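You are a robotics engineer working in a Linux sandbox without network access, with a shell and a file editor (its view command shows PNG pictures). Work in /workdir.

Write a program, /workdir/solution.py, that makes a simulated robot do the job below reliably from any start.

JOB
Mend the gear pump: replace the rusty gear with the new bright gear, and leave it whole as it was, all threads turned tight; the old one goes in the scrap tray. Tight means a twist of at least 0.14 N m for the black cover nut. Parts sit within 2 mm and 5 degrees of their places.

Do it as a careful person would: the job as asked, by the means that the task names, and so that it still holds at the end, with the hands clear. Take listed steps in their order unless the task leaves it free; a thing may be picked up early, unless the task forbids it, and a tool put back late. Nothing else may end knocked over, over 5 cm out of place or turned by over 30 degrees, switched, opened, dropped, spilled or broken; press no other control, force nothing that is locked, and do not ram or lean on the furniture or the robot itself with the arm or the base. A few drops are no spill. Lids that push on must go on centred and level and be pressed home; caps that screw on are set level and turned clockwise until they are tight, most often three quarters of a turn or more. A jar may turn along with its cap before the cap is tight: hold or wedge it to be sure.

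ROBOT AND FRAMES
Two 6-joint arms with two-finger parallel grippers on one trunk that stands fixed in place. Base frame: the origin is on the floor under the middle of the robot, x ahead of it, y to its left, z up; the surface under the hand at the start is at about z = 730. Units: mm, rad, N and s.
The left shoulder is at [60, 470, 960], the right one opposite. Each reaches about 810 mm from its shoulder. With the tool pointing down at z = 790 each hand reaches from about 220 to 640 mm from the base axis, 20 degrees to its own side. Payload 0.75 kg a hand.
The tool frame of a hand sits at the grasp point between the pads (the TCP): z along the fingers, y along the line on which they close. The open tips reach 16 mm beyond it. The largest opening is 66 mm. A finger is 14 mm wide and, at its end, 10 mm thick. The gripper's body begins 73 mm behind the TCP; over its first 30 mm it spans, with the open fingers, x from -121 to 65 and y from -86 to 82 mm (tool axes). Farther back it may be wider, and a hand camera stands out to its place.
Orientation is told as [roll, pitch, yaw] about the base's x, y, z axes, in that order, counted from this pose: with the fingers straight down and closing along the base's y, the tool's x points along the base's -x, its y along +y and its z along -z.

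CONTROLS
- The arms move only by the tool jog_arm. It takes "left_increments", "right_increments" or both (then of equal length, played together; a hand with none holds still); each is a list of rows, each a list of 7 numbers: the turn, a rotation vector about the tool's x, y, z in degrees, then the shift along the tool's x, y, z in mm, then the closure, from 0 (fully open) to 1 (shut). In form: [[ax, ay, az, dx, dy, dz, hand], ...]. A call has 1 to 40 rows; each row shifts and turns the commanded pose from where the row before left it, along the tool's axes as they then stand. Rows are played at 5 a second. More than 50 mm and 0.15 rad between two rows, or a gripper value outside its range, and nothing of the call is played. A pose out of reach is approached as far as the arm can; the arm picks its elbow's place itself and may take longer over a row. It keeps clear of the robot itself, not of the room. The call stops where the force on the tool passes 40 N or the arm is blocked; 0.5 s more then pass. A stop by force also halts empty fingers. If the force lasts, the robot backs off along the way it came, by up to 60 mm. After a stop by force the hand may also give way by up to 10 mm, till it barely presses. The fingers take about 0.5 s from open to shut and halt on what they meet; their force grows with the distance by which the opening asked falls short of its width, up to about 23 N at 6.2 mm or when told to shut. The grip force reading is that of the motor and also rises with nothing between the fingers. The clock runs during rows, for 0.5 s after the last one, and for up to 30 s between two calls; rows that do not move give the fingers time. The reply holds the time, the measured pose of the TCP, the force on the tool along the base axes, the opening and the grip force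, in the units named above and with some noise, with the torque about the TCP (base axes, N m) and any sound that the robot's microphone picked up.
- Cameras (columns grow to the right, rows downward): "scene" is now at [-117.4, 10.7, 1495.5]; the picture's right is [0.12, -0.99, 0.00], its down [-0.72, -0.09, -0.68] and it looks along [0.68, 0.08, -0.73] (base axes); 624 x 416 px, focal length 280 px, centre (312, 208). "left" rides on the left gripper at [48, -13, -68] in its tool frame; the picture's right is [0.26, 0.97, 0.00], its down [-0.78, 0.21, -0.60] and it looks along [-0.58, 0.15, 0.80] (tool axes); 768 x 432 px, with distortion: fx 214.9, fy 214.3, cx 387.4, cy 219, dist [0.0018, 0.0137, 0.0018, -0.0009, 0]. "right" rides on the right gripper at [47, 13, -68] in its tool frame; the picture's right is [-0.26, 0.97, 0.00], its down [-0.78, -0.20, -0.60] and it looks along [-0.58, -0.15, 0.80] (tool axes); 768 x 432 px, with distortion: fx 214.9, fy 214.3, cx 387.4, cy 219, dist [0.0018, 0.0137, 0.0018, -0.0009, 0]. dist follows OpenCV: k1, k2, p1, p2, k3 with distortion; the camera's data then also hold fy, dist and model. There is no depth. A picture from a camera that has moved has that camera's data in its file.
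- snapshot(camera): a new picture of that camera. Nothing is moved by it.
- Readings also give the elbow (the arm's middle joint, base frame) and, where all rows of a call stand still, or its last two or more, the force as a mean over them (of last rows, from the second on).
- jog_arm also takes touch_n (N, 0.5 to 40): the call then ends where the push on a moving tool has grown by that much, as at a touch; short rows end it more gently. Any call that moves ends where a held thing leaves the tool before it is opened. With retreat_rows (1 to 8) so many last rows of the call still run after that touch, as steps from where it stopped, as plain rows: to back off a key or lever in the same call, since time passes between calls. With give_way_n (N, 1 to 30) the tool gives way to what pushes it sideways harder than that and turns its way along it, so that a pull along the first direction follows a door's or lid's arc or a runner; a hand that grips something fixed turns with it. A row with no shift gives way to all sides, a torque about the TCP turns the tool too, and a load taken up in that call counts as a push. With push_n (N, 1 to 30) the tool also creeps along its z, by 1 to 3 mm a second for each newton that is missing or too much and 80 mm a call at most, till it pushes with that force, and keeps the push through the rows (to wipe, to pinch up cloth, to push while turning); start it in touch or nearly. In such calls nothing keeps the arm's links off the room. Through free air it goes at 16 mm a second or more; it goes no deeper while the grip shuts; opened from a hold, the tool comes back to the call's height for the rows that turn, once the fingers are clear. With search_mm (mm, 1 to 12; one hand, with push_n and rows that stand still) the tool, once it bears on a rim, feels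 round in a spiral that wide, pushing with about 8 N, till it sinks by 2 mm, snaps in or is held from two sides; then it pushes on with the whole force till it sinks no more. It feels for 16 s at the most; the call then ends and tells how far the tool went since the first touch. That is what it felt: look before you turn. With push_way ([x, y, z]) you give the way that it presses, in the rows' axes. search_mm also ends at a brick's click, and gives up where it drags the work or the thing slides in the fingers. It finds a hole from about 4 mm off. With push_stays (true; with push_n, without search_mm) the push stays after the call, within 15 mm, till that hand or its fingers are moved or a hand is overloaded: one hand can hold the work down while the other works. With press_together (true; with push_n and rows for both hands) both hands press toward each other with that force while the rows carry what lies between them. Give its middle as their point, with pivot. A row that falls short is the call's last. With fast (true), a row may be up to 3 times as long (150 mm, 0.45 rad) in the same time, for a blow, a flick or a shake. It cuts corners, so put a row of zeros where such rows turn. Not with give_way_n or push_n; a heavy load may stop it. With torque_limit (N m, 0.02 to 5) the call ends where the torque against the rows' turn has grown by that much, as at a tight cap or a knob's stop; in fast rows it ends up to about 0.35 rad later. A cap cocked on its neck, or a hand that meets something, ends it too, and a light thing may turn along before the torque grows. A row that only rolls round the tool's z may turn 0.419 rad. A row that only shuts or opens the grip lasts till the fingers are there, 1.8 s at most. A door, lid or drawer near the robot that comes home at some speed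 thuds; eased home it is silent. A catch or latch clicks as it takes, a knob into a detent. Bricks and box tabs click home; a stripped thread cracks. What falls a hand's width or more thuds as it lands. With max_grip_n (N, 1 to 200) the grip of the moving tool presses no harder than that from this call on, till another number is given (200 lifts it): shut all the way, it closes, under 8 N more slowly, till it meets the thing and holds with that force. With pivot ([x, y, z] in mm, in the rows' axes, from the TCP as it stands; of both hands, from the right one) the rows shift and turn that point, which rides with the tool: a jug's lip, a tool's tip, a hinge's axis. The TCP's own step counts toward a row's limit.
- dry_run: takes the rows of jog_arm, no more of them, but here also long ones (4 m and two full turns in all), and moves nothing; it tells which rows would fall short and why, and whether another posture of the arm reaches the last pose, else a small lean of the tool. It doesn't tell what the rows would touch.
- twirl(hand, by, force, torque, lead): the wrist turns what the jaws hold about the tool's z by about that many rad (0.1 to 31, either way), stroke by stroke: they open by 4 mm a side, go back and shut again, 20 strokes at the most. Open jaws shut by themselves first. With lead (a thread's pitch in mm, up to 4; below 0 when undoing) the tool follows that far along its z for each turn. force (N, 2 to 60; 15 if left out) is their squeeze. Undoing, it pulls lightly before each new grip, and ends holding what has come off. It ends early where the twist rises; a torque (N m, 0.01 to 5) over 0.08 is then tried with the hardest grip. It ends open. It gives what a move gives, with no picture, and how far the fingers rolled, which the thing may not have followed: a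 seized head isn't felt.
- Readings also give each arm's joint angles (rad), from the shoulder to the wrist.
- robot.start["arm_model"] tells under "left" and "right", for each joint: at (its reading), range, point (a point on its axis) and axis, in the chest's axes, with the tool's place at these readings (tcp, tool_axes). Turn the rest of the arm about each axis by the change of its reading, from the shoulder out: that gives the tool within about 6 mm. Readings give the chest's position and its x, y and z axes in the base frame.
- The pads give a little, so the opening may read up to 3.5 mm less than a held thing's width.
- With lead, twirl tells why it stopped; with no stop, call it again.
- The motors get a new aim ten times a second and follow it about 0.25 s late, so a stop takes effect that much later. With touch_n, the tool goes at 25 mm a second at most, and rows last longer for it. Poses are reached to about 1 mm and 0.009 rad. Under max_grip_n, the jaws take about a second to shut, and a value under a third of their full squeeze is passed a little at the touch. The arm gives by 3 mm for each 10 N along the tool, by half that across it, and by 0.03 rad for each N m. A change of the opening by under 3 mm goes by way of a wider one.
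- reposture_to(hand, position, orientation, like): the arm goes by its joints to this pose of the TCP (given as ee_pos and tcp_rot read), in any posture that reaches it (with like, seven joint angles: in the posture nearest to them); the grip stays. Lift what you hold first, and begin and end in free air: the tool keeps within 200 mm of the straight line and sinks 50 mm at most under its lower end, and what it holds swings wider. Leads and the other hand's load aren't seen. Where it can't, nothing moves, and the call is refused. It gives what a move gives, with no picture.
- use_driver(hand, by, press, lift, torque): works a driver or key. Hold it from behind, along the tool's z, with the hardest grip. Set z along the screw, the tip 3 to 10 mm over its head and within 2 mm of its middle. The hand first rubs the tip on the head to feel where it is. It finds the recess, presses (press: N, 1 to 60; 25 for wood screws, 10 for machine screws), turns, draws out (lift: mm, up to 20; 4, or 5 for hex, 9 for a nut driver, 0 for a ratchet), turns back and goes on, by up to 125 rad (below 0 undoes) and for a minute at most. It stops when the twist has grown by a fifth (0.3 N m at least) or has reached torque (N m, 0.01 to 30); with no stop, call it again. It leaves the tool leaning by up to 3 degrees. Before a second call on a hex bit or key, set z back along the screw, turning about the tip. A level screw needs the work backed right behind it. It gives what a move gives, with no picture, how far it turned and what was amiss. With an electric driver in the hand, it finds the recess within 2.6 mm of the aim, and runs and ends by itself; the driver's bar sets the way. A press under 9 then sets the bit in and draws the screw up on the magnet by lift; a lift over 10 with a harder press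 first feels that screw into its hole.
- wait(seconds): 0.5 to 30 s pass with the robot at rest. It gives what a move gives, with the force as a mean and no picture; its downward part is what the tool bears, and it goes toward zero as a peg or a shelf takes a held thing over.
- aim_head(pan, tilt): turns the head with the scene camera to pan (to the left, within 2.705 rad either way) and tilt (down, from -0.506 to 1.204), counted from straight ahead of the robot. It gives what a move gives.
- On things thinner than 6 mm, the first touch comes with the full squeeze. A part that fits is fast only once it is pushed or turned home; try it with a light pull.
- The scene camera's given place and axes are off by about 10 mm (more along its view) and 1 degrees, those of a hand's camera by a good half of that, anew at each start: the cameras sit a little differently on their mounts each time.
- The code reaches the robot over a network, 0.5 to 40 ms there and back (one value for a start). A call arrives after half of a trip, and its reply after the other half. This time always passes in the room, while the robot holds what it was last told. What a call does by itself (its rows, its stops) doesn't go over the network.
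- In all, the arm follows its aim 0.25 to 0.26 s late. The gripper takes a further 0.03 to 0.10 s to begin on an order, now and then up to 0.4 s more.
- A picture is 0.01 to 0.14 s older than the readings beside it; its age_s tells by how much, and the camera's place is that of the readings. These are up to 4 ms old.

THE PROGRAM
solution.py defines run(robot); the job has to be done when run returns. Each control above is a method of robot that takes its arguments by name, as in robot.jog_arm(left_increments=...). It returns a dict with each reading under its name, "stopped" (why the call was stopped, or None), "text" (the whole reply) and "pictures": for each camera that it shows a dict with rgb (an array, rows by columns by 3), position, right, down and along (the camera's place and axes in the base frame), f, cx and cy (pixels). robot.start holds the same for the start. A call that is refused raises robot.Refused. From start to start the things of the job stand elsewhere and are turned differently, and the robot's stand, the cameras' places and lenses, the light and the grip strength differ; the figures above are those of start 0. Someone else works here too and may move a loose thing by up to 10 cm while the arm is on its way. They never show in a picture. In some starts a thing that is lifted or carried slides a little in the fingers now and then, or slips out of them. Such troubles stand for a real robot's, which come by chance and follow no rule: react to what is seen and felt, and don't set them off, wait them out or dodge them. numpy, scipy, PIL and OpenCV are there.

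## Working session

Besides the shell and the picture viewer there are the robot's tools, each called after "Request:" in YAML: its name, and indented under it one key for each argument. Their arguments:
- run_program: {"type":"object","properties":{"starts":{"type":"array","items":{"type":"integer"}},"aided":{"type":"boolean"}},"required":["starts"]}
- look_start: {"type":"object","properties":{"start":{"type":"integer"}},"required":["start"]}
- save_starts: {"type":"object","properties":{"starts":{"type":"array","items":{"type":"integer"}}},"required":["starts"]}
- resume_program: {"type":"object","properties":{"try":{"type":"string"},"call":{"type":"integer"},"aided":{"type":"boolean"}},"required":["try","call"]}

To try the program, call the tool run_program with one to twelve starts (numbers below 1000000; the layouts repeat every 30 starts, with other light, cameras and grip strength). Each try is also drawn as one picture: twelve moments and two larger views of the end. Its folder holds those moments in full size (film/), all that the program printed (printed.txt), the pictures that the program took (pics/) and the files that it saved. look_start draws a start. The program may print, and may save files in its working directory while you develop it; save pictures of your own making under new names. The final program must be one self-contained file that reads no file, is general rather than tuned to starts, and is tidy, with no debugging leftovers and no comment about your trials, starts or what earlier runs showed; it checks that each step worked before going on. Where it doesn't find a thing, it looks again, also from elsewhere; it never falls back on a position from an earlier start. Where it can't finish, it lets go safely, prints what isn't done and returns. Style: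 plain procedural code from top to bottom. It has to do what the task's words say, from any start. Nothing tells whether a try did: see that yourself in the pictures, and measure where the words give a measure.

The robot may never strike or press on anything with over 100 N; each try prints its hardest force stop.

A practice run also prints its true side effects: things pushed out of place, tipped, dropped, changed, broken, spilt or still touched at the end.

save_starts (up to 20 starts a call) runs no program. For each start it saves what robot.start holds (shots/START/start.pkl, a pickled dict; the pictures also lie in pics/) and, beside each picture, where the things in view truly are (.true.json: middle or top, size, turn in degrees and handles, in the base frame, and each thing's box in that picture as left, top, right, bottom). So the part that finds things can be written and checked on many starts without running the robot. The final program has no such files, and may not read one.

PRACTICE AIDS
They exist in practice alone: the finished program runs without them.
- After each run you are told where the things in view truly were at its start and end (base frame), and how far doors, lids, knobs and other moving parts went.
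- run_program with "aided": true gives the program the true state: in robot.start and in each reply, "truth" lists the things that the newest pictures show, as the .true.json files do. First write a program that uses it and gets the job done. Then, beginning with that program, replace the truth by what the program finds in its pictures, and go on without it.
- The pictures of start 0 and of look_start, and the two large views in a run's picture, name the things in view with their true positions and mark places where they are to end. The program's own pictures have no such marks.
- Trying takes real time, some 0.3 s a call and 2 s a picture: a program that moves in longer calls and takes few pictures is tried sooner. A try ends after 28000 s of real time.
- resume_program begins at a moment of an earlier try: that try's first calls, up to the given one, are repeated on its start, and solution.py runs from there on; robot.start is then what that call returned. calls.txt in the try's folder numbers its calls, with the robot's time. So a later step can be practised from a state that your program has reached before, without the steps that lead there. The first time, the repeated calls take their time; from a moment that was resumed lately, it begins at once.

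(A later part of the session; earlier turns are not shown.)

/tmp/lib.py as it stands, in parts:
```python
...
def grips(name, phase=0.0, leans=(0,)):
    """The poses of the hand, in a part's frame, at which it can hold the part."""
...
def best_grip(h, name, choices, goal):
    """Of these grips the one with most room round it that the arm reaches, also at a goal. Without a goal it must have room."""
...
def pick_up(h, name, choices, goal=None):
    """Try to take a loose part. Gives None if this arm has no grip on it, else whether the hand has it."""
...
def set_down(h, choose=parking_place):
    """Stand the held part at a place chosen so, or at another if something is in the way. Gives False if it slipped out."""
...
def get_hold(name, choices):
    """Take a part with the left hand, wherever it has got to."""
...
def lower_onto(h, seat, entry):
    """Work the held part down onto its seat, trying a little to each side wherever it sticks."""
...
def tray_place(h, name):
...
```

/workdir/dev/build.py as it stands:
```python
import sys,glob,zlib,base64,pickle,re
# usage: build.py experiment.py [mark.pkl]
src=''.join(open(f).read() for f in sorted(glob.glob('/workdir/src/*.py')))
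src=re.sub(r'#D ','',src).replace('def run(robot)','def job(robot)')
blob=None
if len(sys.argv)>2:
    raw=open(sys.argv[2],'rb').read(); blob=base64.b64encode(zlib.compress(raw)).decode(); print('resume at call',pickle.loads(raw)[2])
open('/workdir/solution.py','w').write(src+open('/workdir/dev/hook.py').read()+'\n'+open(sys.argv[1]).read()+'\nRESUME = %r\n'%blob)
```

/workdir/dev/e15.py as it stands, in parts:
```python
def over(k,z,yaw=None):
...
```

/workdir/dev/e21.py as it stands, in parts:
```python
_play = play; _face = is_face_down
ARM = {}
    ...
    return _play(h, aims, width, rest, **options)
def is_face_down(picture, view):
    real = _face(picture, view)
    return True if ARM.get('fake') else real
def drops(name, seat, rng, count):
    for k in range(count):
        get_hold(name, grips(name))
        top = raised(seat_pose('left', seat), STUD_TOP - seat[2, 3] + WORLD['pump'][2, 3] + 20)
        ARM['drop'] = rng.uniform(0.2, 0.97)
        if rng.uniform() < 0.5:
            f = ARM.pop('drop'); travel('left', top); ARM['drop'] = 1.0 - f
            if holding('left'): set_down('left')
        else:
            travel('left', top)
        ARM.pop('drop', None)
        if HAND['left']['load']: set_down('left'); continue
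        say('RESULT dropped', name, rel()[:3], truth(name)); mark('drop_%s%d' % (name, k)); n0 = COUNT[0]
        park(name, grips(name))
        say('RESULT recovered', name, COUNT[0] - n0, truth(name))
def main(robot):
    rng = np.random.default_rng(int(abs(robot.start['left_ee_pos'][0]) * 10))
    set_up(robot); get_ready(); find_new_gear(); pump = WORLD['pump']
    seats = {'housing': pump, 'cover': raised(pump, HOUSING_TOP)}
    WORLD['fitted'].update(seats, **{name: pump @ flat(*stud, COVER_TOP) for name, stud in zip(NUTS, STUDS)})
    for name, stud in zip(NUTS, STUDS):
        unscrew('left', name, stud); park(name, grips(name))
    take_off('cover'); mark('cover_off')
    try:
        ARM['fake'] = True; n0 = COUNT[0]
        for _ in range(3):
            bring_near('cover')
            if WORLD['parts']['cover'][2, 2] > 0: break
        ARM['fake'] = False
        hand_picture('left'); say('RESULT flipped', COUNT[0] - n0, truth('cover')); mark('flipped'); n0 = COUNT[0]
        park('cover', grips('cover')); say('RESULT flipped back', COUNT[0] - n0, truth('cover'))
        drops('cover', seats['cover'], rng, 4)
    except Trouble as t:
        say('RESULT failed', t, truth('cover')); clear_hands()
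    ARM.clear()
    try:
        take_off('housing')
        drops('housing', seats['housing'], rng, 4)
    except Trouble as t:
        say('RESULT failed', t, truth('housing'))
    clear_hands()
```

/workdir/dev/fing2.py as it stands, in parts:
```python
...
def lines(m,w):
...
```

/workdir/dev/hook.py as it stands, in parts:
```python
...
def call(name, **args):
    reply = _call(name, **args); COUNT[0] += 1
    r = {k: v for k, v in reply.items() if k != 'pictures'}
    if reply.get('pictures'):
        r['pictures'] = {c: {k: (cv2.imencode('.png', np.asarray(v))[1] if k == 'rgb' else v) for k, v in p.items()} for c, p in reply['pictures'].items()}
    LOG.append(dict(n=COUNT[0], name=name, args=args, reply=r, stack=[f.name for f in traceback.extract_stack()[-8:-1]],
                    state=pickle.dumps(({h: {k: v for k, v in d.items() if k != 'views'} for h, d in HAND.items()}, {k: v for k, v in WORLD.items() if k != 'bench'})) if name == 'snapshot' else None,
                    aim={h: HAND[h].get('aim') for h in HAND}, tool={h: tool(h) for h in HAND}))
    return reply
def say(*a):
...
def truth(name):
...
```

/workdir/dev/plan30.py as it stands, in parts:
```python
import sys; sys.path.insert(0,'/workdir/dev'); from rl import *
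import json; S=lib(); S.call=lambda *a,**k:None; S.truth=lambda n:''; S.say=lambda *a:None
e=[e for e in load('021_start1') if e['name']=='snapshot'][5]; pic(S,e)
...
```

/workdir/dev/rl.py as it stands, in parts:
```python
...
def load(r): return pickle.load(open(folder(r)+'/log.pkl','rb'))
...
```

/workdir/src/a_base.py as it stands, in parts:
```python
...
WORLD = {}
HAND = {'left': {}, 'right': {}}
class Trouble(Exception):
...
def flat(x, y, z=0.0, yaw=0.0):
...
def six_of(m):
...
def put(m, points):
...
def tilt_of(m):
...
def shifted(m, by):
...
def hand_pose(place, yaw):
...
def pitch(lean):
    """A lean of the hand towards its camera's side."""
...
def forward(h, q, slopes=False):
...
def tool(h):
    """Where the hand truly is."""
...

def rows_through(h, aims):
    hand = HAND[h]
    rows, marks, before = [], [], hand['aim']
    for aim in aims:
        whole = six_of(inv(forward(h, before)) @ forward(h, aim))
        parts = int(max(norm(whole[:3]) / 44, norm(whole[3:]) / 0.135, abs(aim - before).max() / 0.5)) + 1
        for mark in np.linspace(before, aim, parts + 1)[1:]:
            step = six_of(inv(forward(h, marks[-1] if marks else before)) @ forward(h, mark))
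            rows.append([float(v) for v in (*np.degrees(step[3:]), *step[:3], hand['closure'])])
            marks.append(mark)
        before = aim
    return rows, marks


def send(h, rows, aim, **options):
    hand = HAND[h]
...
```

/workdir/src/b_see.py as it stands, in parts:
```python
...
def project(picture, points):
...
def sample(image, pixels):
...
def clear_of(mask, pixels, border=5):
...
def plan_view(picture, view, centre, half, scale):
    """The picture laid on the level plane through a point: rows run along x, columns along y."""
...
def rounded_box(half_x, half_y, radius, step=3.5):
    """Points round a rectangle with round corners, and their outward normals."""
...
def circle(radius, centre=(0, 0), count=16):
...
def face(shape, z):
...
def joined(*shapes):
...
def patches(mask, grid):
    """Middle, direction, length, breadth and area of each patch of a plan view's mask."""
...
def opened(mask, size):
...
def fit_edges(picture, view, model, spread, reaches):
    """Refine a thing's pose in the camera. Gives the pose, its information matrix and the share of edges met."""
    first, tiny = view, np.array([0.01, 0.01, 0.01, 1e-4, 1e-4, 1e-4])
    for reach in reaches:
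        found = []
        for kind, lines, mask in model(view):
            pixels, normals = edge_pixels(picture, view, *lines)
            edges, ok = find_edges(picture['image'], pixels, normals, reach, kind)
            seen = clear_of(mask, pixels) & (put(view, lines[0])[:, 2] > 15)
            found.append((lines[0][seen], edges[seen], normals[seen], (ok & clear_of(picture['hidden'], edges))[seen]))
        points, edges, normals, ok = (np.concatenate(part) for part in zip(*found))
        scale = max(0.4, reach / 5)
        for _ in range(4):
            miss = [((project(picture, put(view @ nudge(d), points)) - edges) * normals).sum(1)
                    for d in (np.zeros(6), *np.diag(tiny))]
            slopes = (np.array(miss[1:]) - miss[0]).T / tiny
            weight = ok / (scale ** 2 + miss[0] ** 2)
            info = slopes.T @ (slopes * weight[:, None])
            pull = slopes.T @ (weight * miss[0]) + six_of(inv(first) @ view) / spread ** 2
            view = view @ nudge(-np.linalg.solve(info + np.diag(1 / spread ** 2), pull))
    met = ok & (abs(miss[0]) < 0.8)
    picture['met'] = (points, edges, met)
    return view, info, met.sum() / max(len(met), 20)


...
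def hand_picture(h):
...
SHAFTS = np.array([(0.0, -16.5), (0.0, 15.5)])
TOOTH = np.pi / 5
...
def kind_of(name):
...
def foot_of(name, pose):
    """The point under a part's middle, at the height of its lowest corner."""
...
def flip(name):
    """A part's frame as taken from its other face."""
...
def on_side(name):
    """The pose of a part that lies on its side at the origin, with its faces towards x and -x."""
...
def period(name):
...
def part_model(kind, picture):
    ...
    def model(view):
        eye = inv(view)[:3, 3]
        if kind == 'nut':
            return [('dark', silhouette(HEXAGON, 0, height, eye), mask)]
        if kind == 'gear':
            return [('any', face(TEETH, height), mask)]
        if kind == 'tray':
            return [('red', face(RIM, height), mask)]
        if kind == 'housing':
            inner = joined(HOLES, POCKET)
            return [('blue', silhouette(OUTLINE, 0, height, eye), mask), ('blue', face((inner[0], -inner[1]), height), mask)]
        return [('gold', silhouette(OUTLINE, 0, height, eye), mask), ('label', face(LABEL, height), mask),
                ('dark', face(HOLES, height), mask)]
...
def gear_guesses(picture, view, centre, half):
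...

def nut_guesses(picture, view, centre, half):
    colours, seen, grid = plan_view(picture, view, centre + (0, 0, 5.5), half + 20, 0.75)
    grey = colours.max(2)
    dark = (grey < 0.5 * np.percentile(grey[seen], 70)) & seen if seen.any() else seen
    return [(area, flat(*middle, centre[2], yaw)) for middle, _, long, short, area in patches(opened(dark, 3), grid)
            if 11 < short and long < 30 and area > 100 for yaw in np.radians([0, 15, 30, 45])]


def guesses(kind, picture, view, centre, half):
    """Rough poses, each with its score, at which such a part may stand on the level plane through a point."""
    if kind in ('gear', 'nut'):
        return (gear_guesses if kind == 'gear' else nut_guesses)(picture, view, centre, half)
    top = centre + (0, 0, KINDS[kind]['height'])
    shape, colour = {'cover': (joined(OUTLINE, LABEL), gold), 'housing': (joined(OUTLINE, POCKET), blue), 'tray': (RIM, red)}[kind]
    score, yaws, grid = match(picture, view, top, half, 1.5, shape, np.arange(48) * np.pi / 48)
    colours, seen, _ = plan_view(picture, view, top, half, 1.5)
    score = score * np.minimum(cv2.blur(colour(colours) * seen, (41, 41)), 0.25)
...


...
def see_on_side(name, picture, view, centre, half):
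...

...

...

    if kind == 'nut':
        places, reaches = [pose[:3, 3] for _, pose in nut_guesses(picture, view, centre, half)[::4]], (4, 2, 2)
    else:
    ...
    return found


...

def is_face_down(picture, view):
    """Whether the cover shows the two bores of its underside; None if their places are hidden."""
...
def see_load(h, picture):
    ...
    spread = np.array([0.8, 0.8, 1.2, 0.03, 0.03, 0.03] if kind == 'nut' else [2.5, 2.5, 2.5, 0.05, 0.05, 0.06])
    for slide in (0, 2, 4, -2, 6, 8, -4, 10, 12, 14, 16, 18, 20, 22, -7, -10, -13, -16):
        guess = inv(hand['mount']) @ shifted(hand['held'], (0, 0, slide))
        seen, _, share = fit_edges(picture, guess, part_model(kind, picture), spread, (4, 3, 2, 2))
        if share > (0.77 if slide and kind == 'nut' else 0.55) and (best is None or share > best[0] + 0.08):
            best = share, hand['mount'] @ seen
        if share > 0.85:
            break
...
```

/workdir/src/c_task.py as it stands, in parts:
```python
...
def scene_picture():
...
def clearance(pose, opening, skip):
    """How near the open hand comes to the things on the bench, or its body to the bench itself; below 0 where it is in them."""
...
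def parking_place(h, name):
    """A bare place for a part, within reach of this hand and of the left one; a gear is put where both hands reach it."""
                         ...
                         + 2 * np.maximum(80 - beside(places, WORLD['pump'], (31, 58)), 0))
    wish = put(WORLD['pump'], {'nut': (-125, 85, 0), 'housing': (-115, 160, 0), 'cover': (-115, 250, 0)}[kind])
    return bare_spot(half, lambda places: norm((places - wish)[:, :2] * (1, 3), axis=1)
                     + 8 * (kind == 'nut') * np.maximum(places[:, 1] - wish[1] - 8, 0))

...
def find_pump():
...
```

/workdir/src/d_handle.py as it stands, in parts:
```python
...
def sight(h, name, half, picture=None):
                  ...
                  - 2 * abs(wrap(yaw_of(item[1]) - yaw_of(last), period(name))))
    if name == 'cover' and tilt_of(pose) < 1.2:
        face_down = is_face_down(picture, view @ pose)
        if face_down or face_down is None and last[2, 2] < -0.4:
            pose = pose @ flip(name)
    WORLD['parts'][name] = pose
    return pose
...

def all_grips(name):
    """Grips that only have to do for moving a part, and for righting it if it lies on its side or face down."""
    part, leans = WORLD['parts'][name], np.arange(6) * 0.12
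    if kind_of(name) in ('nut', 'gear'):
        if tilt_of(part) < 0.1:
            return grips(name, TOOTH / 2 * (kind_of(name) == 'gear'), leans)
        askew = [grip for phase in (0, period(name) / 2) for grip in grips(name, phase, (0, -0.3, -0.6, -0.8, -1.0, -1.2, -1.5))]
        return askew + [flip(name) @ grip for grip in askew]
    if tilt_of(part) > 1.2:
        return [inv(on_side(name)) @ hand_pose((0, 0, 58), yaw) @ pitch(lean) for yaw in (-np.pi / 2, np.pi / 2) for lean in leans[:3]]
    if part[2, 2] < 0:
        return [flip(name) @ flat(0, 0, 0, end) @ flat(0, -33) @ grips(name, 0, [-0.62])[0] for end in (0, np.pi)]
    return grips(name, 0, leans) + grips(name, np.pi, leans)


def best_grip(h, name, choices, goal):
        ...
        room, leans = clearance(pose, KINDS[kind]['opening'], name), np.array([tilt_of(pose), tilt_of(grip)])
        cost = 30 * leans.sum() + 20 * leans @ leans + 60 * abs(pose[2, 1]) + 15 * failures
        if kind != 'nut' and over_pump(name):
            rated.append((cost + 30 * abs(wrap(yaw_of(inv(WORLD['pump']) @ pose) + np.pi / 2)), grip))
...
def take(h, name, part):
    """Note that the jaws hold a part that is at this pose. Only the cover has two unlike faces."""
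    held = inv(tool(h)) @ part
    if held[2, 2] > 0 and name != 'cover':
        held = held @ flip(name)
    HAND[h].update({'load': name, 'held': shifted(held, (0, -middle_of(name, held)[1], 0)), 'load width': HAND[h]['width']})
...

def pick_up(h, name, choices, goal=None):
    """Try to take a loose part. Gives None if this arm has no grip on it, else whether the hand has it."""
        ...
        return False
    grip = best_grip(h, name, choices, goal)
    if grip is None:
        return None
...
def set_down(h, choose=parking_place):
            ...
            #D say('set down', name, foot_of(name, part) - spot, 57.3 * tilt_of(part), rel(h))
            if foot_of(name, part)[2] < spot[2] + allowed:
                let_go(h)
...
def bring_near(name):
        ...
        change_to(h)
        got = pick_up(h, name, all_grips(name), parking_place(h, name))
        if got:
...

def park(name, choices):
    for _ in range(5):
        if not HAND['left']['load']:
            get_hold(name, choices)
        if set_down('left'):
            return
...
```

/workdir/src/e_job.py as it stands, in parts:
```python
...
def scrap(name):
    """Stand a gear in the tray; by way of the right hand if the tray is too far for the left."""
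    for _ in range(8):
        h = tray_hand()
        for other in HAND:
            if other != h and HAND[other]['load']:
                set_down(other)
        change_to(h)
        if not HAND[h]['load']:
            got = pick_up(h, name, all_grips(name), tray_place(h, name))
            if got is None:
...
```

```bash
cd /workdir; cp -r src /tmp/src_033; cat > /tmp/ed1.py <<'E'
import sys; sys.path.insert(0,'/workdir/dev'); from ed import *
fun('a_base','rows_through','''
def rows_through(h, aims):
    """Rows that lead through joint aims, and the aim at the end of each. A step too long for one row is halved."""
    hand = HAND[h]
    rows, marks, waiting = [], [hand['aim']], list(aims)[::-1]
    while waiting:
        step = six_of(inv(forward(h, marks[-1])) @ forward(h, waiting[-1]))
        parts = int(max(norm(step[:3]) / 44, norm(step[3:]) / 0.135, abs(waiting[-1] - marks[-1]).max() / 0.5)) + 1
        if parts > 1:
            waiting += list(np.linspace(waiting[-1], marks[-1], parts + 1)[1:-1])
        else:
            rows.append([float(v) for v in (*np.degrees(step[3:]), *step[:3], hand['closure'])])
            marks.append(waiting.pop())
    return rows, marks[1:]
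''')
sub('a_base','A step too long for one row is halved.','A step too long for one row is divided.')
sub('b_see','''            found.append((lines[0][seen], edges[seen], normals[seen], (ok & clear_of(picture['hidden'], edges))[seen]))
''','''            ok &= clear_of(picture['hidden'], edges)
            seen &= ok | (kind != 'label')    # the cover's underside has none
            found.append((lines[0][seen], edges[seen], normals[seen], ok[seen]))
''')
fun('b_see','is_face_down','''
def is_face_down(h):
    """Whether the held cover shows the two bores of its underside."""
    picture, view = hand_picture(h), inv(HAND[h]['mount']) @ HAND[h]['held']
    bores, plain = (sample(picture['image'], project(picture, put(view, face(shape, 15.6)[0])))[:, 0]
                    for shape in (joined(*[circle(2.5, shaft) for shaft in SHAFTS]), rounded_box(18, 28, 0)))
    #D say('bores', np.percentile(bores, 70) / np.median(plain), truth('cover'))
    return np.percentile(bores, 70) < 0.75 * np.median(plain)
''')
sub('b_see','''    for slide in (0, 2, 4, -2, 6, 8, -4, 10, 12, 14, 16, 18, 20, 22, -7, -10, -13, -16):
        guess = inv(hand['mount']) @ shifted(hand['held'], (0, 0, slide))
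''','''    side = flip(kind) if (inv(hand['held']) @ hand['mount'])[2, 3] < 0 else np.eye(4)
    for slide in (0, 2, 4, -2, 6, 8, -4, 10, 12, 14, 16, 18, 20, 22, -7, -10, -13, -16):
        guess = inv(hand['mount']) @ shifted(hand['held'], (0, 0, slide)) @ side
''')
sub('b_see','''            best = share, hand['mount'] @ seen
''','''            best = share, hand['mount'] @ seen @ side
''')
sub('d_handle','''    if name == 'cover' and tilt_of(pose) < 1.2:
        face_down = is_face_down(picture, view @ pose)
        if face_down or face_down is None and last[2, 2] < -0.4:
            pose = pose @ flip(name)
''','')
fun('d_handle','all_grips','''
def all_grips(name):
    """Grips that only have to do for moving a part, and for righting it if it lies on its side."""
    part, leans = WORLD['parts'][name], np.arange(6) * 0.12
    if kind_of(name) in ('nut', 'gear'):
        if tilt_of(part) < 0.1:
            return grips(name, TOOTH / 2 * (kind_of(name) == 'gear'), leans)
        askew = [grip for phase in (0, period(name) / 2) for grip in grips(name, phase, (0, -0.3, -0.6, -0.8, -1.0, -1.2, -1.5))]
        return askew + [flip(name) @ grip for grip in askew]
    if tilt_of(part) > 1.2:
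        middle = [inv(on_side(name)) @ hand_pose((0, 0, 58), yaw) @ pitch(lean) for yaw in (-np.pi / 2, np.pi / 2) for lean in leans[:3]]
    else:
        middle = grips(name, 0, leans) + grips(name, np.pi, leans)
    return [flat(0, along) @ grip for along in (0, -16, 16, -30, 34) for grip in middle]
''')
sub('d_handle','''        cost = 30 * leans.sum() + 20 * leans @ leans + 60 * abs(pose[2, 1]) + 15 * failures
''','''        cost = 30 * leans.sum() + 20 * leans @ leans + 60 * abs(pose[2, 1]) + 15 * failures + 0.5 * abs(grip[1, 3])
''')
sub('d_handle','''    """Note that the jaws hold a part that is at this pose. Only the cover has two unlike faces."""
    held = inv(tool(h)) @ part
    if held[2, 2] > 0 and name != 'cover':
''','''    """Note that the jaws hold a part that is at this pose. The face that is towards the hand counts as its top."""
    held = inv(tool(h)) @ part
    if held[2, 2] > 0:
''')
sub('d_handle','''def pick_up(h, name, choices, goal=None):''','''def pick_up(h, name, choices=None, goal=None):''')
sub('d_handle','''    grip = best_grip(h, name, choices, goal)
''','''    choices = choices or all_grips(name)
    grip = best_grip(h, name, choices, goal)
''')
sub('d_handle','''pick_up(h, name, all_grips(name), parking_place(h, name))''','''pick_up(h, name, goal=parking_place(h, name))''')
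sub('e_job','''pick_up(h, name, all_grips(name), tray_place(h, name))''','''pick_up(h, name, goal=tray_place(h, name))''')
sub('d_handle','''            if foot_of(name, part)[2] < spot[2] + allowed:''','''            if foot_of(name, part)[2] < spot[2] + allowed + 20 * (tilt_of(part) > 0.5):''')
sub('d_handle','''def park(name, choices):''','''def turn_over(h):
    """Put the held cover down, take it by one end, stand it on the other and let it tip over."""
    ends = [flat(0, 0, 0, end) @ flat(0, -33) @ grips('cover', 0, [-0.62])[0] for end in (0, np.pi)]
    if set_down(h) and pick_up(h, 'cover', ends, parking_place(h, 'cover')):
        HAND[h]['held'] = HAND[h]['held'] @ flip('cover')
        set_down(h)


def park(name, choices):''')
sub('e_job','''    for _ in range(5):
        get_hold(name, choices)
        if lower_onto('left', seat, entry):
''','''    for _ in range(8):
        get_hold(name, choices)
        if name == 'cover' and is_face_down('left'):
            turn_over('left')
        elif lower_onto('left', seat, entry):
''')
sub('c_task','''{'nut': (-125, 85, 0), 'housing': (-115, 160, 0), 'cover': (-115, 250, 0)}''','''{'housing': (-120, 92, 0), 'cover': (-120, 180, 0), 'nut': (-125, 265, 0)}''')
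sub('c_task','''np.maximum(places[:, 1] - wish[1] - 8, 0))''','''np.maximum(wish[1] - places[:, 1] - 8, 0))''')
E
python /tmp/ed1.py; cat dev/plan30.py | head -60
```

```text
import sys; sys.path.insert(0,'/workdir/dev'); from rl import *
import json; S=lib(); S.call=lambda *a,**k:None; S.truth=lambda n:''; S.say=lambda *a:None
e=[e for e in load('021_start1') if e['name']=='snapshot'][5]; pic(S,e)
S.withdraw=lambda h:None; S.glide=lambda *a,**k:None; ims=[]
for s in range(30):
    st=pickle.load(open(f'/workdir/shots/{s}/start.pkl','rb')); p=st['pictures']['scene']
    S.snap=lambda c:dict(p,image=np.asarray(p['rgb'],np.float32))
    S.WORLD.clear(); S.WORLD.update({'scene fix':np.eye(4),'on pump': {'housing', 'cover'}, 'parts': {}, 'fitted': {}, 'tall': []})
    S.find_pump(); S.WORLD['pump']=S.flat(*S.WORLD['pump'][:3,3]); S.survey(); P=S.inv(S.WORLD['pump']); out=[]
    for n in ['new gear']+S.NUTS+['cover','housing','old gear']:
        try: x=S.parking_place('left',n)
        except S.Trouble: out.append(None); continue
        S.WORLD['parts'][n]=S.flat(*x,np.pi/2*(n in('cover','housing'))); out.append(S.put(P,x)[:2].round().astype(int).tolist())
    T=json.load(open(glob.glob(f'/workdir/shots/{s}/pics/*scene*.true.json')[0])); T=T['things'] if isinstance(T,dict) else T; g=lambda n:np.array([t['centre'][:2] for t in T if t['name'].endswith(n) and 'centre' in t] or [[np.nan]*2])[0]; print(s,(S.WORLD['pump'][:2,3]-g('pump cover')).round(),[(S.WORLD['parts'][n][:2,3]-g(n)).round() if n in S.WORLD['parts'] else None for n in ('tray','carton')],out[-1])
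    if len(sys.argv)>1 and str(s) in sys.argv[1:]:
        q=S.scene_picture(); c,_,g=S.plan_view(q,q['view'],np.r_[400,40,730],540,2.); c=c[...,::-1].astype(np.uint8).copy()
        for b,h,t in S.obstacles():
            u=(S.put(b,np.array([(1,1,0),(1,-1,0),(-1,-1,0),(-1,1,0)])*np.r_[h,0])[:,:2]-g[0,0,:2])/2
            cv2.polylines(c,[u[:,::-1].astype(np.int32)],True,(0,255,0))
        ims.append(c[130:420][::-1,::-1])
if ims: sheet(ims,2)
```

```bash
cd /workdir; python - <<'E'
s=open('dev/plan30.py').read()
s=s.replace("e=[e for e in load('021_start1') if e['name']=='snapshot'][5]; pic(S,e)","S.HAND.update(pickle.load(open('/workdir/runs/032_start214/mark_ready.pkl','rb'))[0])")
s=s[:s.index("    T=json.load")]+"    print(s,S.WORLD['pump'][:2,3].round(),out)\n"+s[s.index("    if len(sys.argv)>1"):]
open('dev/plan30.py','w').write(s)
E
python dev/plan30.py 1 3 7 13
```

```text
0 [439.  90.] [[-156, -80], [-126, 265], [-90, 265], [-162, 265], [-120, 181], [-129, 88], [-96, -80]]
1 [416.  87.] [[-148, 43], [-124, 265], [-88, 265], [-154, 265], [-121, 181], [-16, 280], [-154, -158]]
2 [410.  59.] [[-142, -112], [-124, 266], [-88, 266], [-151, 266], [-121, 179], [-127, 92], [-142, -49]]
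3 [478. 165.] [[-195, -218], [-126, 265], [-90, 265], [-162, 265], [-120, 181], [-129, 91], [-195, -155]]
4 [478. 122.] [[-210, -181], [-126, 266], [-90, 266], [-162, 266], [-120, 179], [-129, 89], [-210, -118]]
5 [417.  85.] [[-149, -96], [-125, 264], [-89, 264], [-155, 264], [-119, 180], [-125, 90], [-149, -33]]
6 [424.  87.] [[-153, -89], [-126, 265], [-90, 265], [-159, 265], [-120, 181], [-126, 91], [-153, -26]]
7 [417.  75.] [[-149, -38], [-125, 265], [-89, 265], [-155, 265], [-119, 181], [-128, 91], [-152, 22]]
8 [411.  59.] [[-143, -94], [-125, 266], [-89, 266], [-152, 266], [-119, 179], [-125, 92], [-143, -31]]
9 [489.  85.] [[-206, -21], [-125, 264], [-161, 264], [-89, 264], [-119, 180], [-125, 90], [-143, -21]]
10 [421.  79.] [[-153, -36], [-126, 264], [-90, 264], [-156, 264], [-120, 180], [-126, 90], [-99, -51]]
11 [409.  71.] [[-141, -31], [-126, 266], [-90, 266], [-60, 278], [-111, 179], [-120, 92], [-147, 26]]
12 [443. 142.] [[-178, -201], [-124, 264], [-160, 264], [-91, 264], [-121, 180], [-130, 90], [-175, -120]]
13 [438.  66.] [[-152, 13], [-125, 265], [-161, 265], [-89, 265], [-119, 181], [-125, 94], [-98, 4]]
14 [420. 120.] [[-152, -14], [-125, 265], [-89, 265], [-155, 265], [-119, 181], [-125, 91], [-98, -2]]
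15 [407. 113.] [[-139, -52], [-124, 266], [-88, 266], [-58, 281], [-118, 179], [-127, 92], [-139, 11]]
16 [415.  84.] [[-147, -35], [-126, 265], [-90, 265], [-153, 265], [-117, 181], [-123, 91], [-153, 22]]
17 [409. 126.] [[-141, 4], [-126, 265], [-90, 265], [-63, 277], [-117, 181], [-120, 94], [-150, -203]]
18 [441.  86.] [[-152, -64], [-125, 266], [-161, 266], [-89, 266], [-119, 179], [-119, 92], [-155, -1]]
19 [431.  82.] [[-154, -138], [-124, 264], [-160, 264], [-91, 264], [-121, 180], [-127, 90], [-154, -75]]
20 [398.  78.] [[-130, -20], [-124, 265], [-94, 265], [-64, 274], [-121, 181], [-124, 91], [-13, 280]]
21 [418.  62.] [[-147, -109], [-126, 266], [-90, 266], [-156, 266], [-120, 179], [-123, 92], [-147, -46]]
22 [417.  61.] [[-146, 12], [-125, 264], [-89, 264], [-155, 264], [-116, 180], [-122, 93], [-92, 3]]
23 [429.  74.] [[-146, -106], [-125, 263], [-161, 263], [-89, 263], [-119, 179], [-125, 92], [-149, -43]]
24 [444.  73.] [[-155, -78], [-125, 264], [-161, 264], [-89, 264], [-119, 180], [-125, 93], [-152, -15]]
25 [475. 120.] [[-201, -176], [-126, 265], [-90, 265], [-162, 265], [-120, 181], [-129, 91], [-147, -161]]
26 [416.  85.] [[-148, -123], [-124, 264], [-88, 264], [-154, 264], [-121, 180], [-127, 90], [-148, -60]]
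27 [425.  95.] [[-151, -49], [-124, 266], [-157, 266], [-88, 266], [-121, 179], [-121, 92], [-151, 14]]
28 [437.  87.] [[-157, -95], [-124, 265], [-160, 265], [-88, 265], [-121, 181], [-130, 88], [-97, -98]]
29 [443. 141.] [[-160, -53], [-124, 265], [-160, 265], [-88, 265], [-121, 181], [-130, 91], [-43, -128]]
```

View /tmp/a.png

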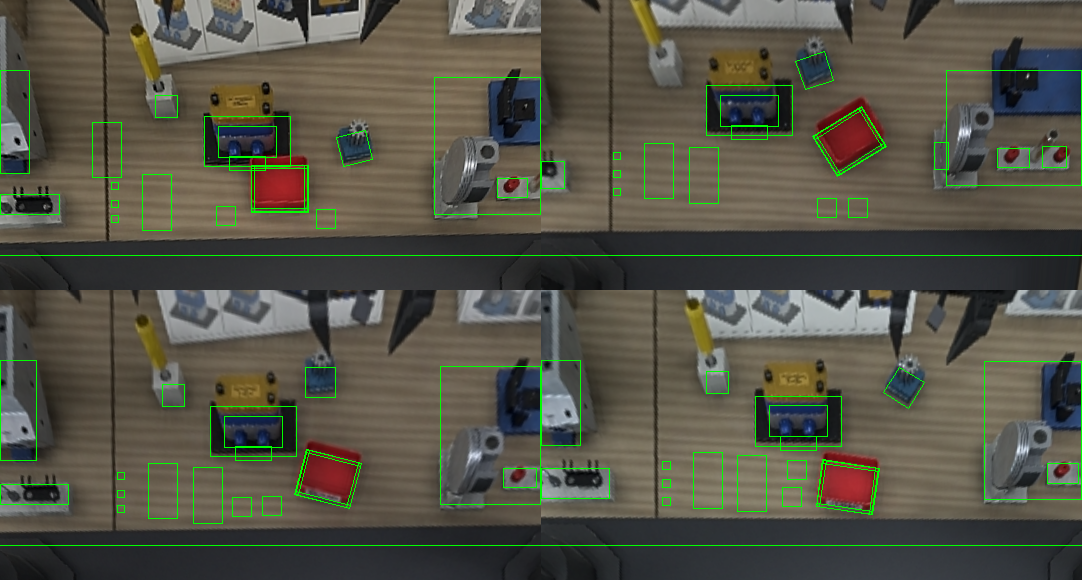

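```bash
cd /workdir; cat > /tmp/t3.py <<'E'
import sys; sys.path.insert(0,'/workdir/dev'); from rl import *
import json; S=lib(); S.call=lambda *a,**k:None; S.truth=lambda n:''; S.say=lambda *a:None
S.HAND.update(pickle.load(open('/workdir/runs/032_start214/mark_ready.pkl','rb'))[0])
S.withdraw=lambda h:None; S.glide=lambda *a,**k:None; out=[]
for s in range(30):
    st=pickle.load(open(f'/workdir/shots/{s}/start.pkl','rb')); p=st['pictures']['scene']
    S.snap=lambda c:dict(p,image=np.asarray(p['rgb'],np.float32))
    S.WORLD.clear(); S.WORLD.update({'scene fix':np.eye(4)})
    S.find_pump(); q=S.scene_picture(); P=S.WORLD['pump'][:3,3]
    c,seen,g=S.plan_view(q,q['view'],np.r_[P[0]-100,P[1]+260,730],90,1.)
    prof=np.median(c[60:120].sum(2),axis=0); k=prof.argmin(); out.append((s,int(g[0,k,1]-P[1]),round(prof[k]/np.median(prof),2)))
print(out)
E
python /tmp/t3.py | sed 's/np.float32//g'; ls runs/*/log.pkl | wc -l;  ls runs/*/log.pkl | tail -20
```

```text
[(0, 282, (0.34)), (1, 280, (0.25)), (2, 280, (0.38)), (3, 277, (0.49)), (4, 289, (0.21)), (5, 281, (0.34)), (6, 282, (0.3)), (7, 278, (0.42)), (8, 279, (0.37)), (9, 285, (0.46)), (10, 284, (0.34)), (11, 283, (0.29)), (12, 277, (0.35)), (13, 284, (0.38)), (14, 284, (0.42)), (15, 284, (0.25)), (16, 278, (0.39)), (17, 279, (0.44)), (18, 283, (0.41)), (19, 281, (0.31)), (20, 278, (0.44)), (21, 280, (0.35)), (22, 280, (0.44)), (23, 274, (0.27)), (24, 285, (0.28)), (25, 284, (0.33)), (26, 282, (0.42)), (27, 283, (0.29)), (28, 288, (0.39)), (29, 292, (0.38))]
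36
runs/016_start0/log.pkl
runs/017_start1/log.pkl
runs/018_start0/log.pkl
runs/019_start0/log.pkl
runs/019_start25/log.pkl
runs/019_start3/log.pkl
runs/020_start1/log.pkl
runs/020_start2/log.pkl
runs/027_start130/log.pkl
runs/027_start131/log.pkl
runs/027_start137/log.pkl
runs/027_start140/log.pkl
runs/028_start200/log.pkl
runs/028_start201/log.pkl
runs/028_start203/log.pkl
runs/028_start204/log.pkl
runs/029_start200/log.pkl
runs/030_start209/log.pkl
runs/030_start213/log.pkl
runs/031_start211/log.pkl
```

```bash
cd /workdir; cat > /tmp/ed1.py <<'E'
import sys; sys.path.insert(0,'/workdir/dev'); from ed import *
sub('c_task','''{'housing': (-120, 92, 0), 'cover': (-120, 180, 0), 'nut': (-125, 265, 0)}''','''{'housing': (-120, 90, 0), 'cover': (-120, 176, 0), 'nut': (-125, 250, 0)}''')
fun('b_see','nut_guesses','''
def dark_spots(picture, view, centre, half):
    """Middles of the dark patches of a nut's size, also where they touch a shadow or a seam."""
    colours, seen, grid = plan_view(picture, view, centre + (0, 0, 5.5), half + 20, 0.75)
    grey, spots = colours.max(2), []
    for darkness, size in ((0.5, 3), (0.5, 9), (0.3, 3)) if seen.any() else ():
        for middle, _, long, short, area in patches(opened((grey < darkness * np.percentile(grey[seen], 70)) & seen, size), grid):
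            if 11 < short and long < 30 and area > 100 and all(norm(np.subtract(middle, spot)) > 4 for spot in spots):
                spots.append(middle)
    return spots
''')
sub('b_see','''    if kind in ('gear', 'nut'):
        return (gear_guesses if kind == 'gear' else nut_guesses)(picture, view, centre, half)
''','''    if kind == 'gear':
        return gear_guesses(picture, view, centre, half)
    if kind == 'nut':
        return [(1, flat(*spot, centre[2], yaw)) for spot in dark_spots(picture, view, centre, half) for yaw in np.radians([0, 15, 30, 45])]
''')
sub('b_see','''[pose[:3, 3] for _, pose in nut_guesses(picture, view, centre, half)[::4]], (4, 2, 2)''','''dark_spots(picture, view, centre, half), (4, 2, 2)''')
E
python /tmp/ed1.py
python - <<'E'
s=open('/workdir/dev/e21.py').read()
s=s.replace('''def is_face_down(picture, view):
    real = _face(picture, view)
    return True if ARM.get('fake') else real
''','''def right_up(name):
    for _ in range(6):
        get_hold(name, grips(name))
        if name != 'cover' or not is_face_down('left'): return
        turn_over('left')
    raise Trouble('not turned')
''').replace("_play = play; _face = is_face_down","_play = play")
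s=s.replace('''    for k in range(count):
        get_hold(name, grips(name))
''','''    for k in range(count):
        right_up(name)
''')
s=s.replace('''        park(name, grips(name))
        say('RESULT recovered', name, COUNT[0] - n0, truth(name))
''','''        right_up(name)
        say('RESULT recovered', name, COUNT[0] - n0, truth(name)); park(name, grips(name))
''')
a=s.index("        ARM['fake'] = True"); b=s.index("        drops('cover'")
s=s[:a]+"        right_up('cover'); turn_over('left'); right_up('cover'); say('RESULT flipped twice', truth('cover')); set_down('left')\n"+s[b:]
s=s.replace("seats['cover'], rng, 4)","seats['cover'], rng, 6)").replace("seats['housing'], rng, 4)","seats['housing'], rng, 2)")
open('/workdir/dev/e21.py','w').write(s)
s=open('/workdir/dev/hook.py').read()
s=s.replace("cv2.imencode('.png', np.asarray(v))[1]","cv2.imencode('.jpg', np.asarray(v), [cv2.IMWRITE_JPEG_QUALITY, 97, cv2.IMWRITE_JPEG_SAMPLING_FACTOR, cv2.IMWRITE_JPEG_SAMPLING_FACTOR_444])[1]")
open('/workdir/dev/hook.py','w').write(s)
E
python -c "
import cv2; print(cv2.__version__, cv2.IMWRITE_JPEG_SAMPLING_FACTOR_444)"; python dev/build.py dev/e21.py; python - <<'E'
import sys; sys.path.insert(0,'/workdir/dev'); from rl import *
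S=lib(); hands,world,_=pickle.load(open('/workdir/runs/033_start221/mark_drop_cover0.pkl','rb')); S.HAND.update(hands); S.WORLD.update(world)
rows,marks=S.rows_through('left',[S.HAND['left']['aim']+d for d in (0,0.5,0.5,-0.3)]); r=np.array(rows); print(len(rows),np.linalg.norm(r[:,:3],axis=1).max(),np.linalg.norm(r[:,3:6],axis=1).max(),np.allclose(marks[-1],S.HAND['left']['aim']-0.3))
import time
for rel in ((-94,35,-7),(-116,47,25),(-192,223,-81),(-92,0,0),(0,120,90),(-75,75,-45),(75,0,0)):
    S.WORLD['parts']['cover']=S.WORLD['pump']@S.flat(*rel[:2],S.TABLE,np.radians(rel[2])); t=time.time()
    g=S.best_grip('left','cover',S.all_grips('cover'),S.parking_place('left','cover'))
    print(rel,None if g is None else (g[:3,3].round(),np.degrees(S.tilt_of(g)).round(),S.clearance(S.WORLD['parts']['cover']@g,66,'cover').round()),round(time.time()-t,2))
E
```

```text
4.12.0 1118481
60 7.720370992743508 43.21491582223423 True
(-94, 35, -7) (array([ 0., 31., 18.]), np.float64(28.0), np.float64(0.0)) 0.5
(-116, 47, 25) (array([ 0., -3., 18.]), np.float64(14.0), np.float64(9.0)) 0.5
(-192, 223, -81) (array([ 0., 13., 18.]), np.float64(14.0), np.float64(13.0)) 0.5
(-92, 0, 0) (array([ 0., -3., 18.]), np.float64(0.0), np.float64(-12.0)) 0.51
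(0, 120, 90) (array([ 0., -3., 18.]), np.float64(0.0), np.float64(-8.0)) 0.62
(-75, 75, -45) (array([  0., -33.,  18.]), np.float64(14.0), np.float64(-2.0)) 0.6
(75, 0, 0) (array([ 0., 13., 18.]), np.float64(14.0), np.float64(-17.0)) 0.61
```

Request:
run_program:
  starts: [224,225,226,227,228,229]
  aided: true

```text
start 224: the program ran to its end; ended at 2010 s after 1492 calls; force stops 14, the hardest at 55 N; side effects: none; picture: runs/034_start224/film.png
truly, at the start (base frame, mm): bright gear middle [417.0, -117.0, 764.0], turned -56.0 degrees; blue gear housing middle [425.0, 120.0, 792.0], turned -90.0 degrees; gold pump cover middle [425.0, 120.0, 814.0], turned -90.0 degrees; black cover nut middle [425.0, 166.0, 827.0], turned -90.0 degrees; black cover nut middle [407.0, 77.0, 827.0], turned -90.0 degrees; black cover nut middle [442.0, 77.0, 827.0], turned -90.0 degrees; scrap tray top [326.0, 6.0, 734.0], turned 111.0 degrees; gear carton middle [417.0, -117.0, 740.0], turned -56.0 degrees; yellow nut driver middle [495.0, 280.0, 804.0], turned -90.0 degrees; scrap tray middle [326.0, 6.0, 744.0], turned 111.0 degrees; forged piston middle [315.0, -291.0, 791.0], turned -90.0 degrees; gear pump leaflet middle [643.0, 159.0, 863.0], turned -88.0 degrees; red pin button middle [315.0, -397.0, 747.0], turned 90.0 degrees; black guide plate middle [293.0, 528.0, 764.0], turned -90.0 degrees; steel wrist pin middle [315.0, -445.0, 769.0], turned 90.0 degrees
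truly, at the end (base frame, mm): bright gear middle [425.0, 136.0, 792.0], turned -90.0 degrees; bright gear middle [255.0, -67.0, 744.0], turned -114.0 degrees; blue gear housing middle [414.0, 406.0, 744.0], turned -1.0 degrees; gold pump cover middle [307.0, 295.0, 737.0], turned 0.0 degrees; rusty gear middle [425.0, 104.0, 792.0], turned -72.0 degrees; scrap tray top [323.0, -6.0, 734.0], turned 110.0 degrees; forged piston middle [315.0, -291.0, 791.0], turned -90.0 degrees; steel wrist pin middle [315.0, -445.0, 769.0], turned 90.0 degrees; red pin button middle [315.0, -397.0, 747.0], turned 90.0 degrees; black guide plate middle [293.0, 528.0, 764.0], turned -90.0 degrees; yellow nut driver middle [495.0, 280.0, 804.0], turned -113.0 degrees; rocker stud middle [285.0, 588.0, 761.0], turned 90.0 degrees; rocker stud middle [285.0, 624.0, 761.0], turned 90.0 degrees; silver spring retainer middle [285.0, 665.0, 758.0], turned 90.0 degrees; gear carton middle [417.0, -117.0, 740.0], turned -56.0 degrees; bushed connecting rod middle [315.0, -652.0, 742.0], turned -90.0 degrees
calls 1492 cpu 317

start 225: the program ran to its end; ended at 1645 s after 1227 calls; force stops 14, the hardest at 54 N; side effects: none; picture: runs/034_start225/film.png
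truly, at the start (base frame, mm): bright gear middle [490.0, -50.0, 764.0], turned -100.0 degrees; blue gear housing middle [425.0, 121.0, 792.0], turned -90.0 degrees; gold pump cover middle [425.0, 121.0, 814.0], turned -90.0 degrees; black cover nut middle [425.0, 166.0, 827.0], turned -90.0 degrees; black cover nut middle [407.0, 77.0, 827.0], turned -90.0 degrees; black cover nut middle [442.0, 77.0, 827.0], turned -90.0 degrees; scrap tray top [352.0, -34.0, 734.0], turned 174.0 degrees; yellow nut driver middle [495.0, 280.0, 804.0], turned -90.0 degrees; scrap tray middle [352.0, -34.0, 744.0], turned 174.0 degrees; forged piston middle [315.0, -291.0, 791.0], turned -90.0 degrees; gear carton middle [490.0, -50.0, 740.0], turned -100.0 degrees; black guide plate middle [293.0, 528.0, 764.0], turned -90.0 degrees; gear pump leaflet middle [706.0, 99.0, 863.0], turned -96.0 degrees; rocker stud middle [285.0, 588.0, 761.0], turned 90.0 degrees; red pin button middle [315.0, -397.0, 747.0], turned 90.0 degrees
truly, at the end (base frame, mm): bright gear middle [425.0, 136.0, 792.0], turned -90.0 degrees; bright gear middle [272.0, 57.0, 744.0], turned 146.0 degrees; blue gear housing middle [306.0, 208.0, 744.0], turned 1.0 degrees; gold pump cover middle [303.0, 297.0, 737.0], turned 2.0 degrees; black cover nut middle [300.0, 368.0, 735.0], turned 31.0 degrees; black cover nut middle [334.0, 370.0, 735.0], turned 31.0 degrees; black cover nut middle [264.0, 368.0, 735.0], turned 31.0 degrees; rusty gear middle [425.0, 104.0, 792.0], turned -72.0 degrees; scrap tray top [352.0, -34.0, 734.0], turned 174.0 degrees; forged piston middle [315.0, -291.0, 791.0], turned -90.0 degrees; steel wrist pin middle [315.0, -445.0, 769.0], turned 90.0 degrees; red pin button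 middle [315.0, -397.0, 747.0], turned 90.0 degrees; black guide plate middle [293.0, 528.0, 764.0], turned -90.0 degrees; yellow nut driver middle [495.0, 280.0, 804.0], turned -113.0 degrees; rocker stud middle [285.0, 588.0, 761.0], turned 90.0 degrees; rocker stud middle [285.0, 624.0, 761.0], turned 90.0 degrees
calls 1227 cpu 197

start 226: the program ran to its end; ended at 1421 s after 1001 calls; force stops 14, the hardest at 55 N; side effects: none; picture: runs/034_start226/film.png
truly, at the start (base frame, mm): bright gear middle [533.0, -61.0, 764.0], turned -67.0 degrees; blue gear housing middle [425.0, 70.0, 792.0], turned -90.0 degrees; gold pump cover middle [425.0, 70.0, 814.0], turned -90.0 degrees; black cover nut middle [425.0, 116.0, 827.0], turned -90.0 degrees; black cover nut middle [407.0, 27.0, 827.0], turned -90.0 degrees; black cover nut middle [442.0, 27.0, 827.0], turned -90.0 degrees; scrap tray top [307.0, -74.0, 734.0], turned -67.0 degrees; scrap tray middle [307.0, -74.0, 744.0], turned -67.0 degrees; yellow nut driver middle [495.0, 230.0, 804.0], turned -90.0 degrees; gear carton middle [533.0, -61.0, 740.0], turned -67.0 degrees; forged piston middle [315.0, -341.0, 791.0], turned -90.0 degrees; gear pump leaflet middle [700.0, -41.0, 863.0], turned -89.0 degrees; black guide plate middle [293.0, 478.0, 764.0], turned -90.0 degrees; red pin button middle [315.0, -447.0, 747.0], turned 90.0 degrees; rocker stud middle [285.0, 538.0, 761.0], turned 90.0 degrees
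truly, at the end (base frame, mm): bright gear middle [425.0, 86.0, 792.0], turned -90.0 degrees; bright gear middle [284.0, 37.0, 744.0], turned -25.0 degrees; blue gear housing middle [306.0, 161.0, 744.0], turned 0.0 degrees; gold pump cover middle [312.0, 246.0, 737.0], turned 0.0 degrees; black cover nut middle [298.0, 321.0, 735.0], turned 30.0 degrees; black cover nut middle [337.0, 320.0, 735.0], turned 30.0 degrees; black cover nut middle [266.0, 321.0, 735.0], turned 30.0 degrees; rusty gear middle [425.0, 54.0, 792.0], turned -72.0 degrees; scrap tray top [307.0, -74.0, 734.0], turned -67.0 degrees; forged piston middle [315.0, -341.0, 791.0], turned -90.0 degrees; black guide plate middle [293.0, 478.0, 764.0], turned -90.0 degrees; red pin button middle [315.0, -447.0, 747.0], turned 90.0 degrees; steel wrist pin middle [315.0, -495.0, 769.0], turned 90.0 degrees; rocker stud middle [285.0, 538.0, 761.0], turned 90.0 degrees; rocker stud middle [285.0, 574.0, 761.0], turned 90.0 degrees; yellow nut driver middle [495.0, 230.0, 804.0], turned -113.0 degrees
calls 1001 cpu 198

start 227: the program ran to its end; ended at 1608 s after 923 calls; force stops 2, the hardest at 54 N; side effects: none; picture: runs/034_start227/film.png
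truly, at the start (base frame, mm): bright gear middle [434.0, -62.0, 764.0], turned -70.0 degrees; blue gear housing middle [425.0, 120.0, 792.0], turned -90.0 degrees; gold pump cover middle [425.0, 120.0, 814.0], turned -90.0 degrees; black cover nut middle [425.0, 166.0, 827.0], turned -90.0 degrees; black cover nut middle [407.0, 77.0, 827.0], turned -90.0 degrees; black cover nut middle [442.0, 77.0, 827.0], turned -90.0 degrees; scrap tray top [292.0, 13.0, 734.0], turned -88.0 degrees; gear carton middle [434.0, -62.0, 740.0], turned -70.0 degrees; scrap tray middle [292.0, 13.0, 744.0], turned -88.0 degrees; yellow nut driver middle [495.0, 280.0, 804.0], turned -90.0 degrees; forged piston middle [315.0, -291.0, 791.0], turned -90.0 degrees; gear pump leaflet middle [672.0, 24.0, 863.0], turned -99.0 degrees; black guide plate middle [293.0, 528.0, 764.0], turned -90.0 degrees; red pin button middle [315.0, -397.0, 747.0], turned 90.0 degrees; steel wrist pin middle [315.0, -445.0, 769.0], turned 90.0 degrees
truly, at the end (base frame, mm): bright gear middle [425.0, 136.0, 792.0], turned -90.0 degrees; bright gear middle [272.0, 125.0, 744.0], turned 13.0 degrees; blue gear housing middle [304.0, 209.0, 744.0], turned 0.0 degrees; gold pump cover middle [308.0, 295.0, 737.0], turned -1.0 degrees; black cover nut middle [301.0, 369.0, 735.0], turned 29.0 degrees; black cover nut middle [333.0, 369.0, 735.0], turned 30.0 degrees; black cover nut middle [268.0, 371.0, 735.0], turned 29.0 degrees; rusty gear middle [425.0, 104.0, 792.0], turned -72.0 degrees; scrap tray top [288.0, 9.0, 734.0], turned -86.0 degrees; forged piston middle [315.0, -291.0, 791.0], turned -90.0 degrees; steel wrist pin middle [315.0, -445.0, 769.0], turned 90.0 degrees; red pin button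 middle [315.0, -397.0, 747.0], turned 90.0 degrees; black guide plate middle [293.0, 528.0, 764.0], turned -90.0 degrees; yellow nut driver middle [495.0, 280.0, 804.0], turned -91.0 degrees; rocker stud middle [285.0, 588.0, 761.0], turned 90.0 degrees; rocker stud middle [285.0, 624.0, 761.0], turned 90.0 degrees
calls 923 cpu 440

start 228: the program ran to its end; ended at 1524 s after 1171 calls; force stops 14, the hardest at 53 N; side effects: none; picture: runs/034_start228/film.png
truly, at the start (base frame, mm): bright gear middle [443.0, -150.0, 764.0], turned -62.0 degrees; blue gear housing middle [425.0, 70.0, 792.0], turned -90.0 degrees; gold pump cover middle [425.0, 70.0, 814.0], turned -90.0 degrees; black cover nut middle [425.0, 116.0, 827.0], turned -90.0 degrees; black cover nut middle [407.0, 27.0, 827.0], turned -90.0 degrees; scrap tray top [324.0, -104.0, 734.0], turned -97.0 degrees; scrap tray middle [324.0, -104.0, 744.0], turned -97.0 degrees; gear carton middle [443.0, -150.0, 740.0], turned -62.0 degrees; forged piston middle [315.0, -341.0, 791.0], turned -90.0 degrees; yellow nut driver middle [495.0, 230.0, 804.0], turned -90.0 degrees; gear pump leaflet middle [657.0, -19.0, 863.0], turned -82.0 degrees; red pin button middle [315.0, -447.0, 747.0], turned 90.0 degrees
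truly, at the end (base frame, mm): bright gear middle [425.0, 86.0, 792.0], turned -90.0 degrees; bright gear middle [280.0, 7.0, 744.0], turned -94.0 degrees; blue gear housing middle [303.0, 156.0, 744.0], turned 0.0 degrees; gold pump cover middle [308.0, 244.0, 737.0], turned -1.0 degrees; black cover nut middle [299.0, 319.0, 735.0], turned 30.0 degrees; black cover nut middle [337.0, 320.0, 735.0], turned 30.0 degrees; black cover nut middle [269.0, 319.0, 735.0], turned 30.0 degrees; rusty gear middle [425.0, 54.0, 792.0], turned -72.0 degrees; scrap tray top [324.0, -104.0, 734.0], turned -97.0 degrees; forged piston middle [315.0, -341.0, 791.0], turned -90.0 degrees; black guide plate middle [293.0, 478.0, 764.0], turned -90.0 degrees; red pin button middle [315.0, -447.0, 747.0], turned 90.0 degrees; steel wrist pin middle [315.0, -495.0, 769.0], turned 90.0 degrees; rocker stud middle [285.0, 538.0, 761.0], turned 90.0 degrees; rocker stud middle [285.0, 574.0, 761.0], turned 90.0 degrees; yellow nut driver middle [495.0, 230.0, 804.0], turned -96.0 degrees
calls 1171 cpu 192

start 229: the program ran to its end; ended at 1861 s after 1389 calls; force stops 6, the hardest at 62 N; side effects: none; picture: runs/034_start229/film.png
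truly, at the start (base frame, mm): bright gear middle [483.0, -134.0, 764.0], turned -101.0 degrees; blue gear housing middle [425.0, 71.0, 792.0], turned -90.0 degrees; gold pump cover middle [425.0, 71.0, 814.0], turned -90.0 degrees; black cover nut middle [425.0, 116.0, 827.0], turned -90.0 degrees; black cover nut middle [407.0, 27.0, 827.0], turned -90.0 degrees; black cover nut middle [442.0, 27.0, 827.0], turned -90.0 degrees; scrap tray top [355.0, -180.0, 734.0], turned -115.0 degrees; yellow nut driver middle [495.0, 230.0, 804.0], turned -90.0 degrees; scrap tray middle [355.0, -180.0, 744.0], turned -115.0 degrees; gear carton middle [483.0, -134.0, 740.0], turned -101.0 degrees; forged piston middle [315.0, -341.0, 791.0], turned -90.0 degrees; gear pump leaflet middle [641.0, -47.0, 863.0], turned -94.0 degrees; black guide plate middle [293.0, 478.0, 764.0], turned -90.0 degrees; red pin button middle [315.0, -447.0, 747.0], turned 90.0 degrees; rocker stud middle [285.0, 538.0, 761.0], turned 90.0 degrees; steel wrist pin middle [315.0, -495.0, 769.0], turned 90.0 degrees
truly, at the end (base frame, mm): bright gear middle [425.0, 86.0, 792.0], turned -90.0 degrees; bright gear middle [271.0, -62.0, 744.0], turned 138.0 degrees; blue gear housing middle [304.0, 90.0, 744.0], turned 1.0 degrees; gold pump cover middle [305.0, 247.0, 737.0], turned 1.0 degrees; black cover nut middle [300.0, 319.0, 735.0], turned 30.0 degrees; black cover nut middle [336.0, 322.0, 735.0], turned 31.0 degrees; rusty gear middle [425.0, 54.0, 792.0], turned -72.0 degrees; scrap tray top [355.0, -180.0, 734.0], turned -115.0 degrees; forged piston middle [315.0, -341.0, 791.0], turned -90.0 degrees; black guide plate middle [293.0, 478.0, 764.0], turned -90.0 degrees; red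 pin button middle [315.0, -447.0, 747.0], turned 90.0 degrees; steel wrist pin middle [315.0, -495.0, 769.0], turned 90.0 degrees; rocker stud middle [285.0, 538.0, 761.0], turned 90.0 degrees; rocker stud middle [285.0, 574.0, 761.0], turned 90.0 degrees; scrap tray middle [355.0, -180.0, 744.0], turned -115.0 degrees; yellow nut driver middle [495.0, 230.0, 804.0], turned -91.0 degrees
calls 1389 cpu 314
```

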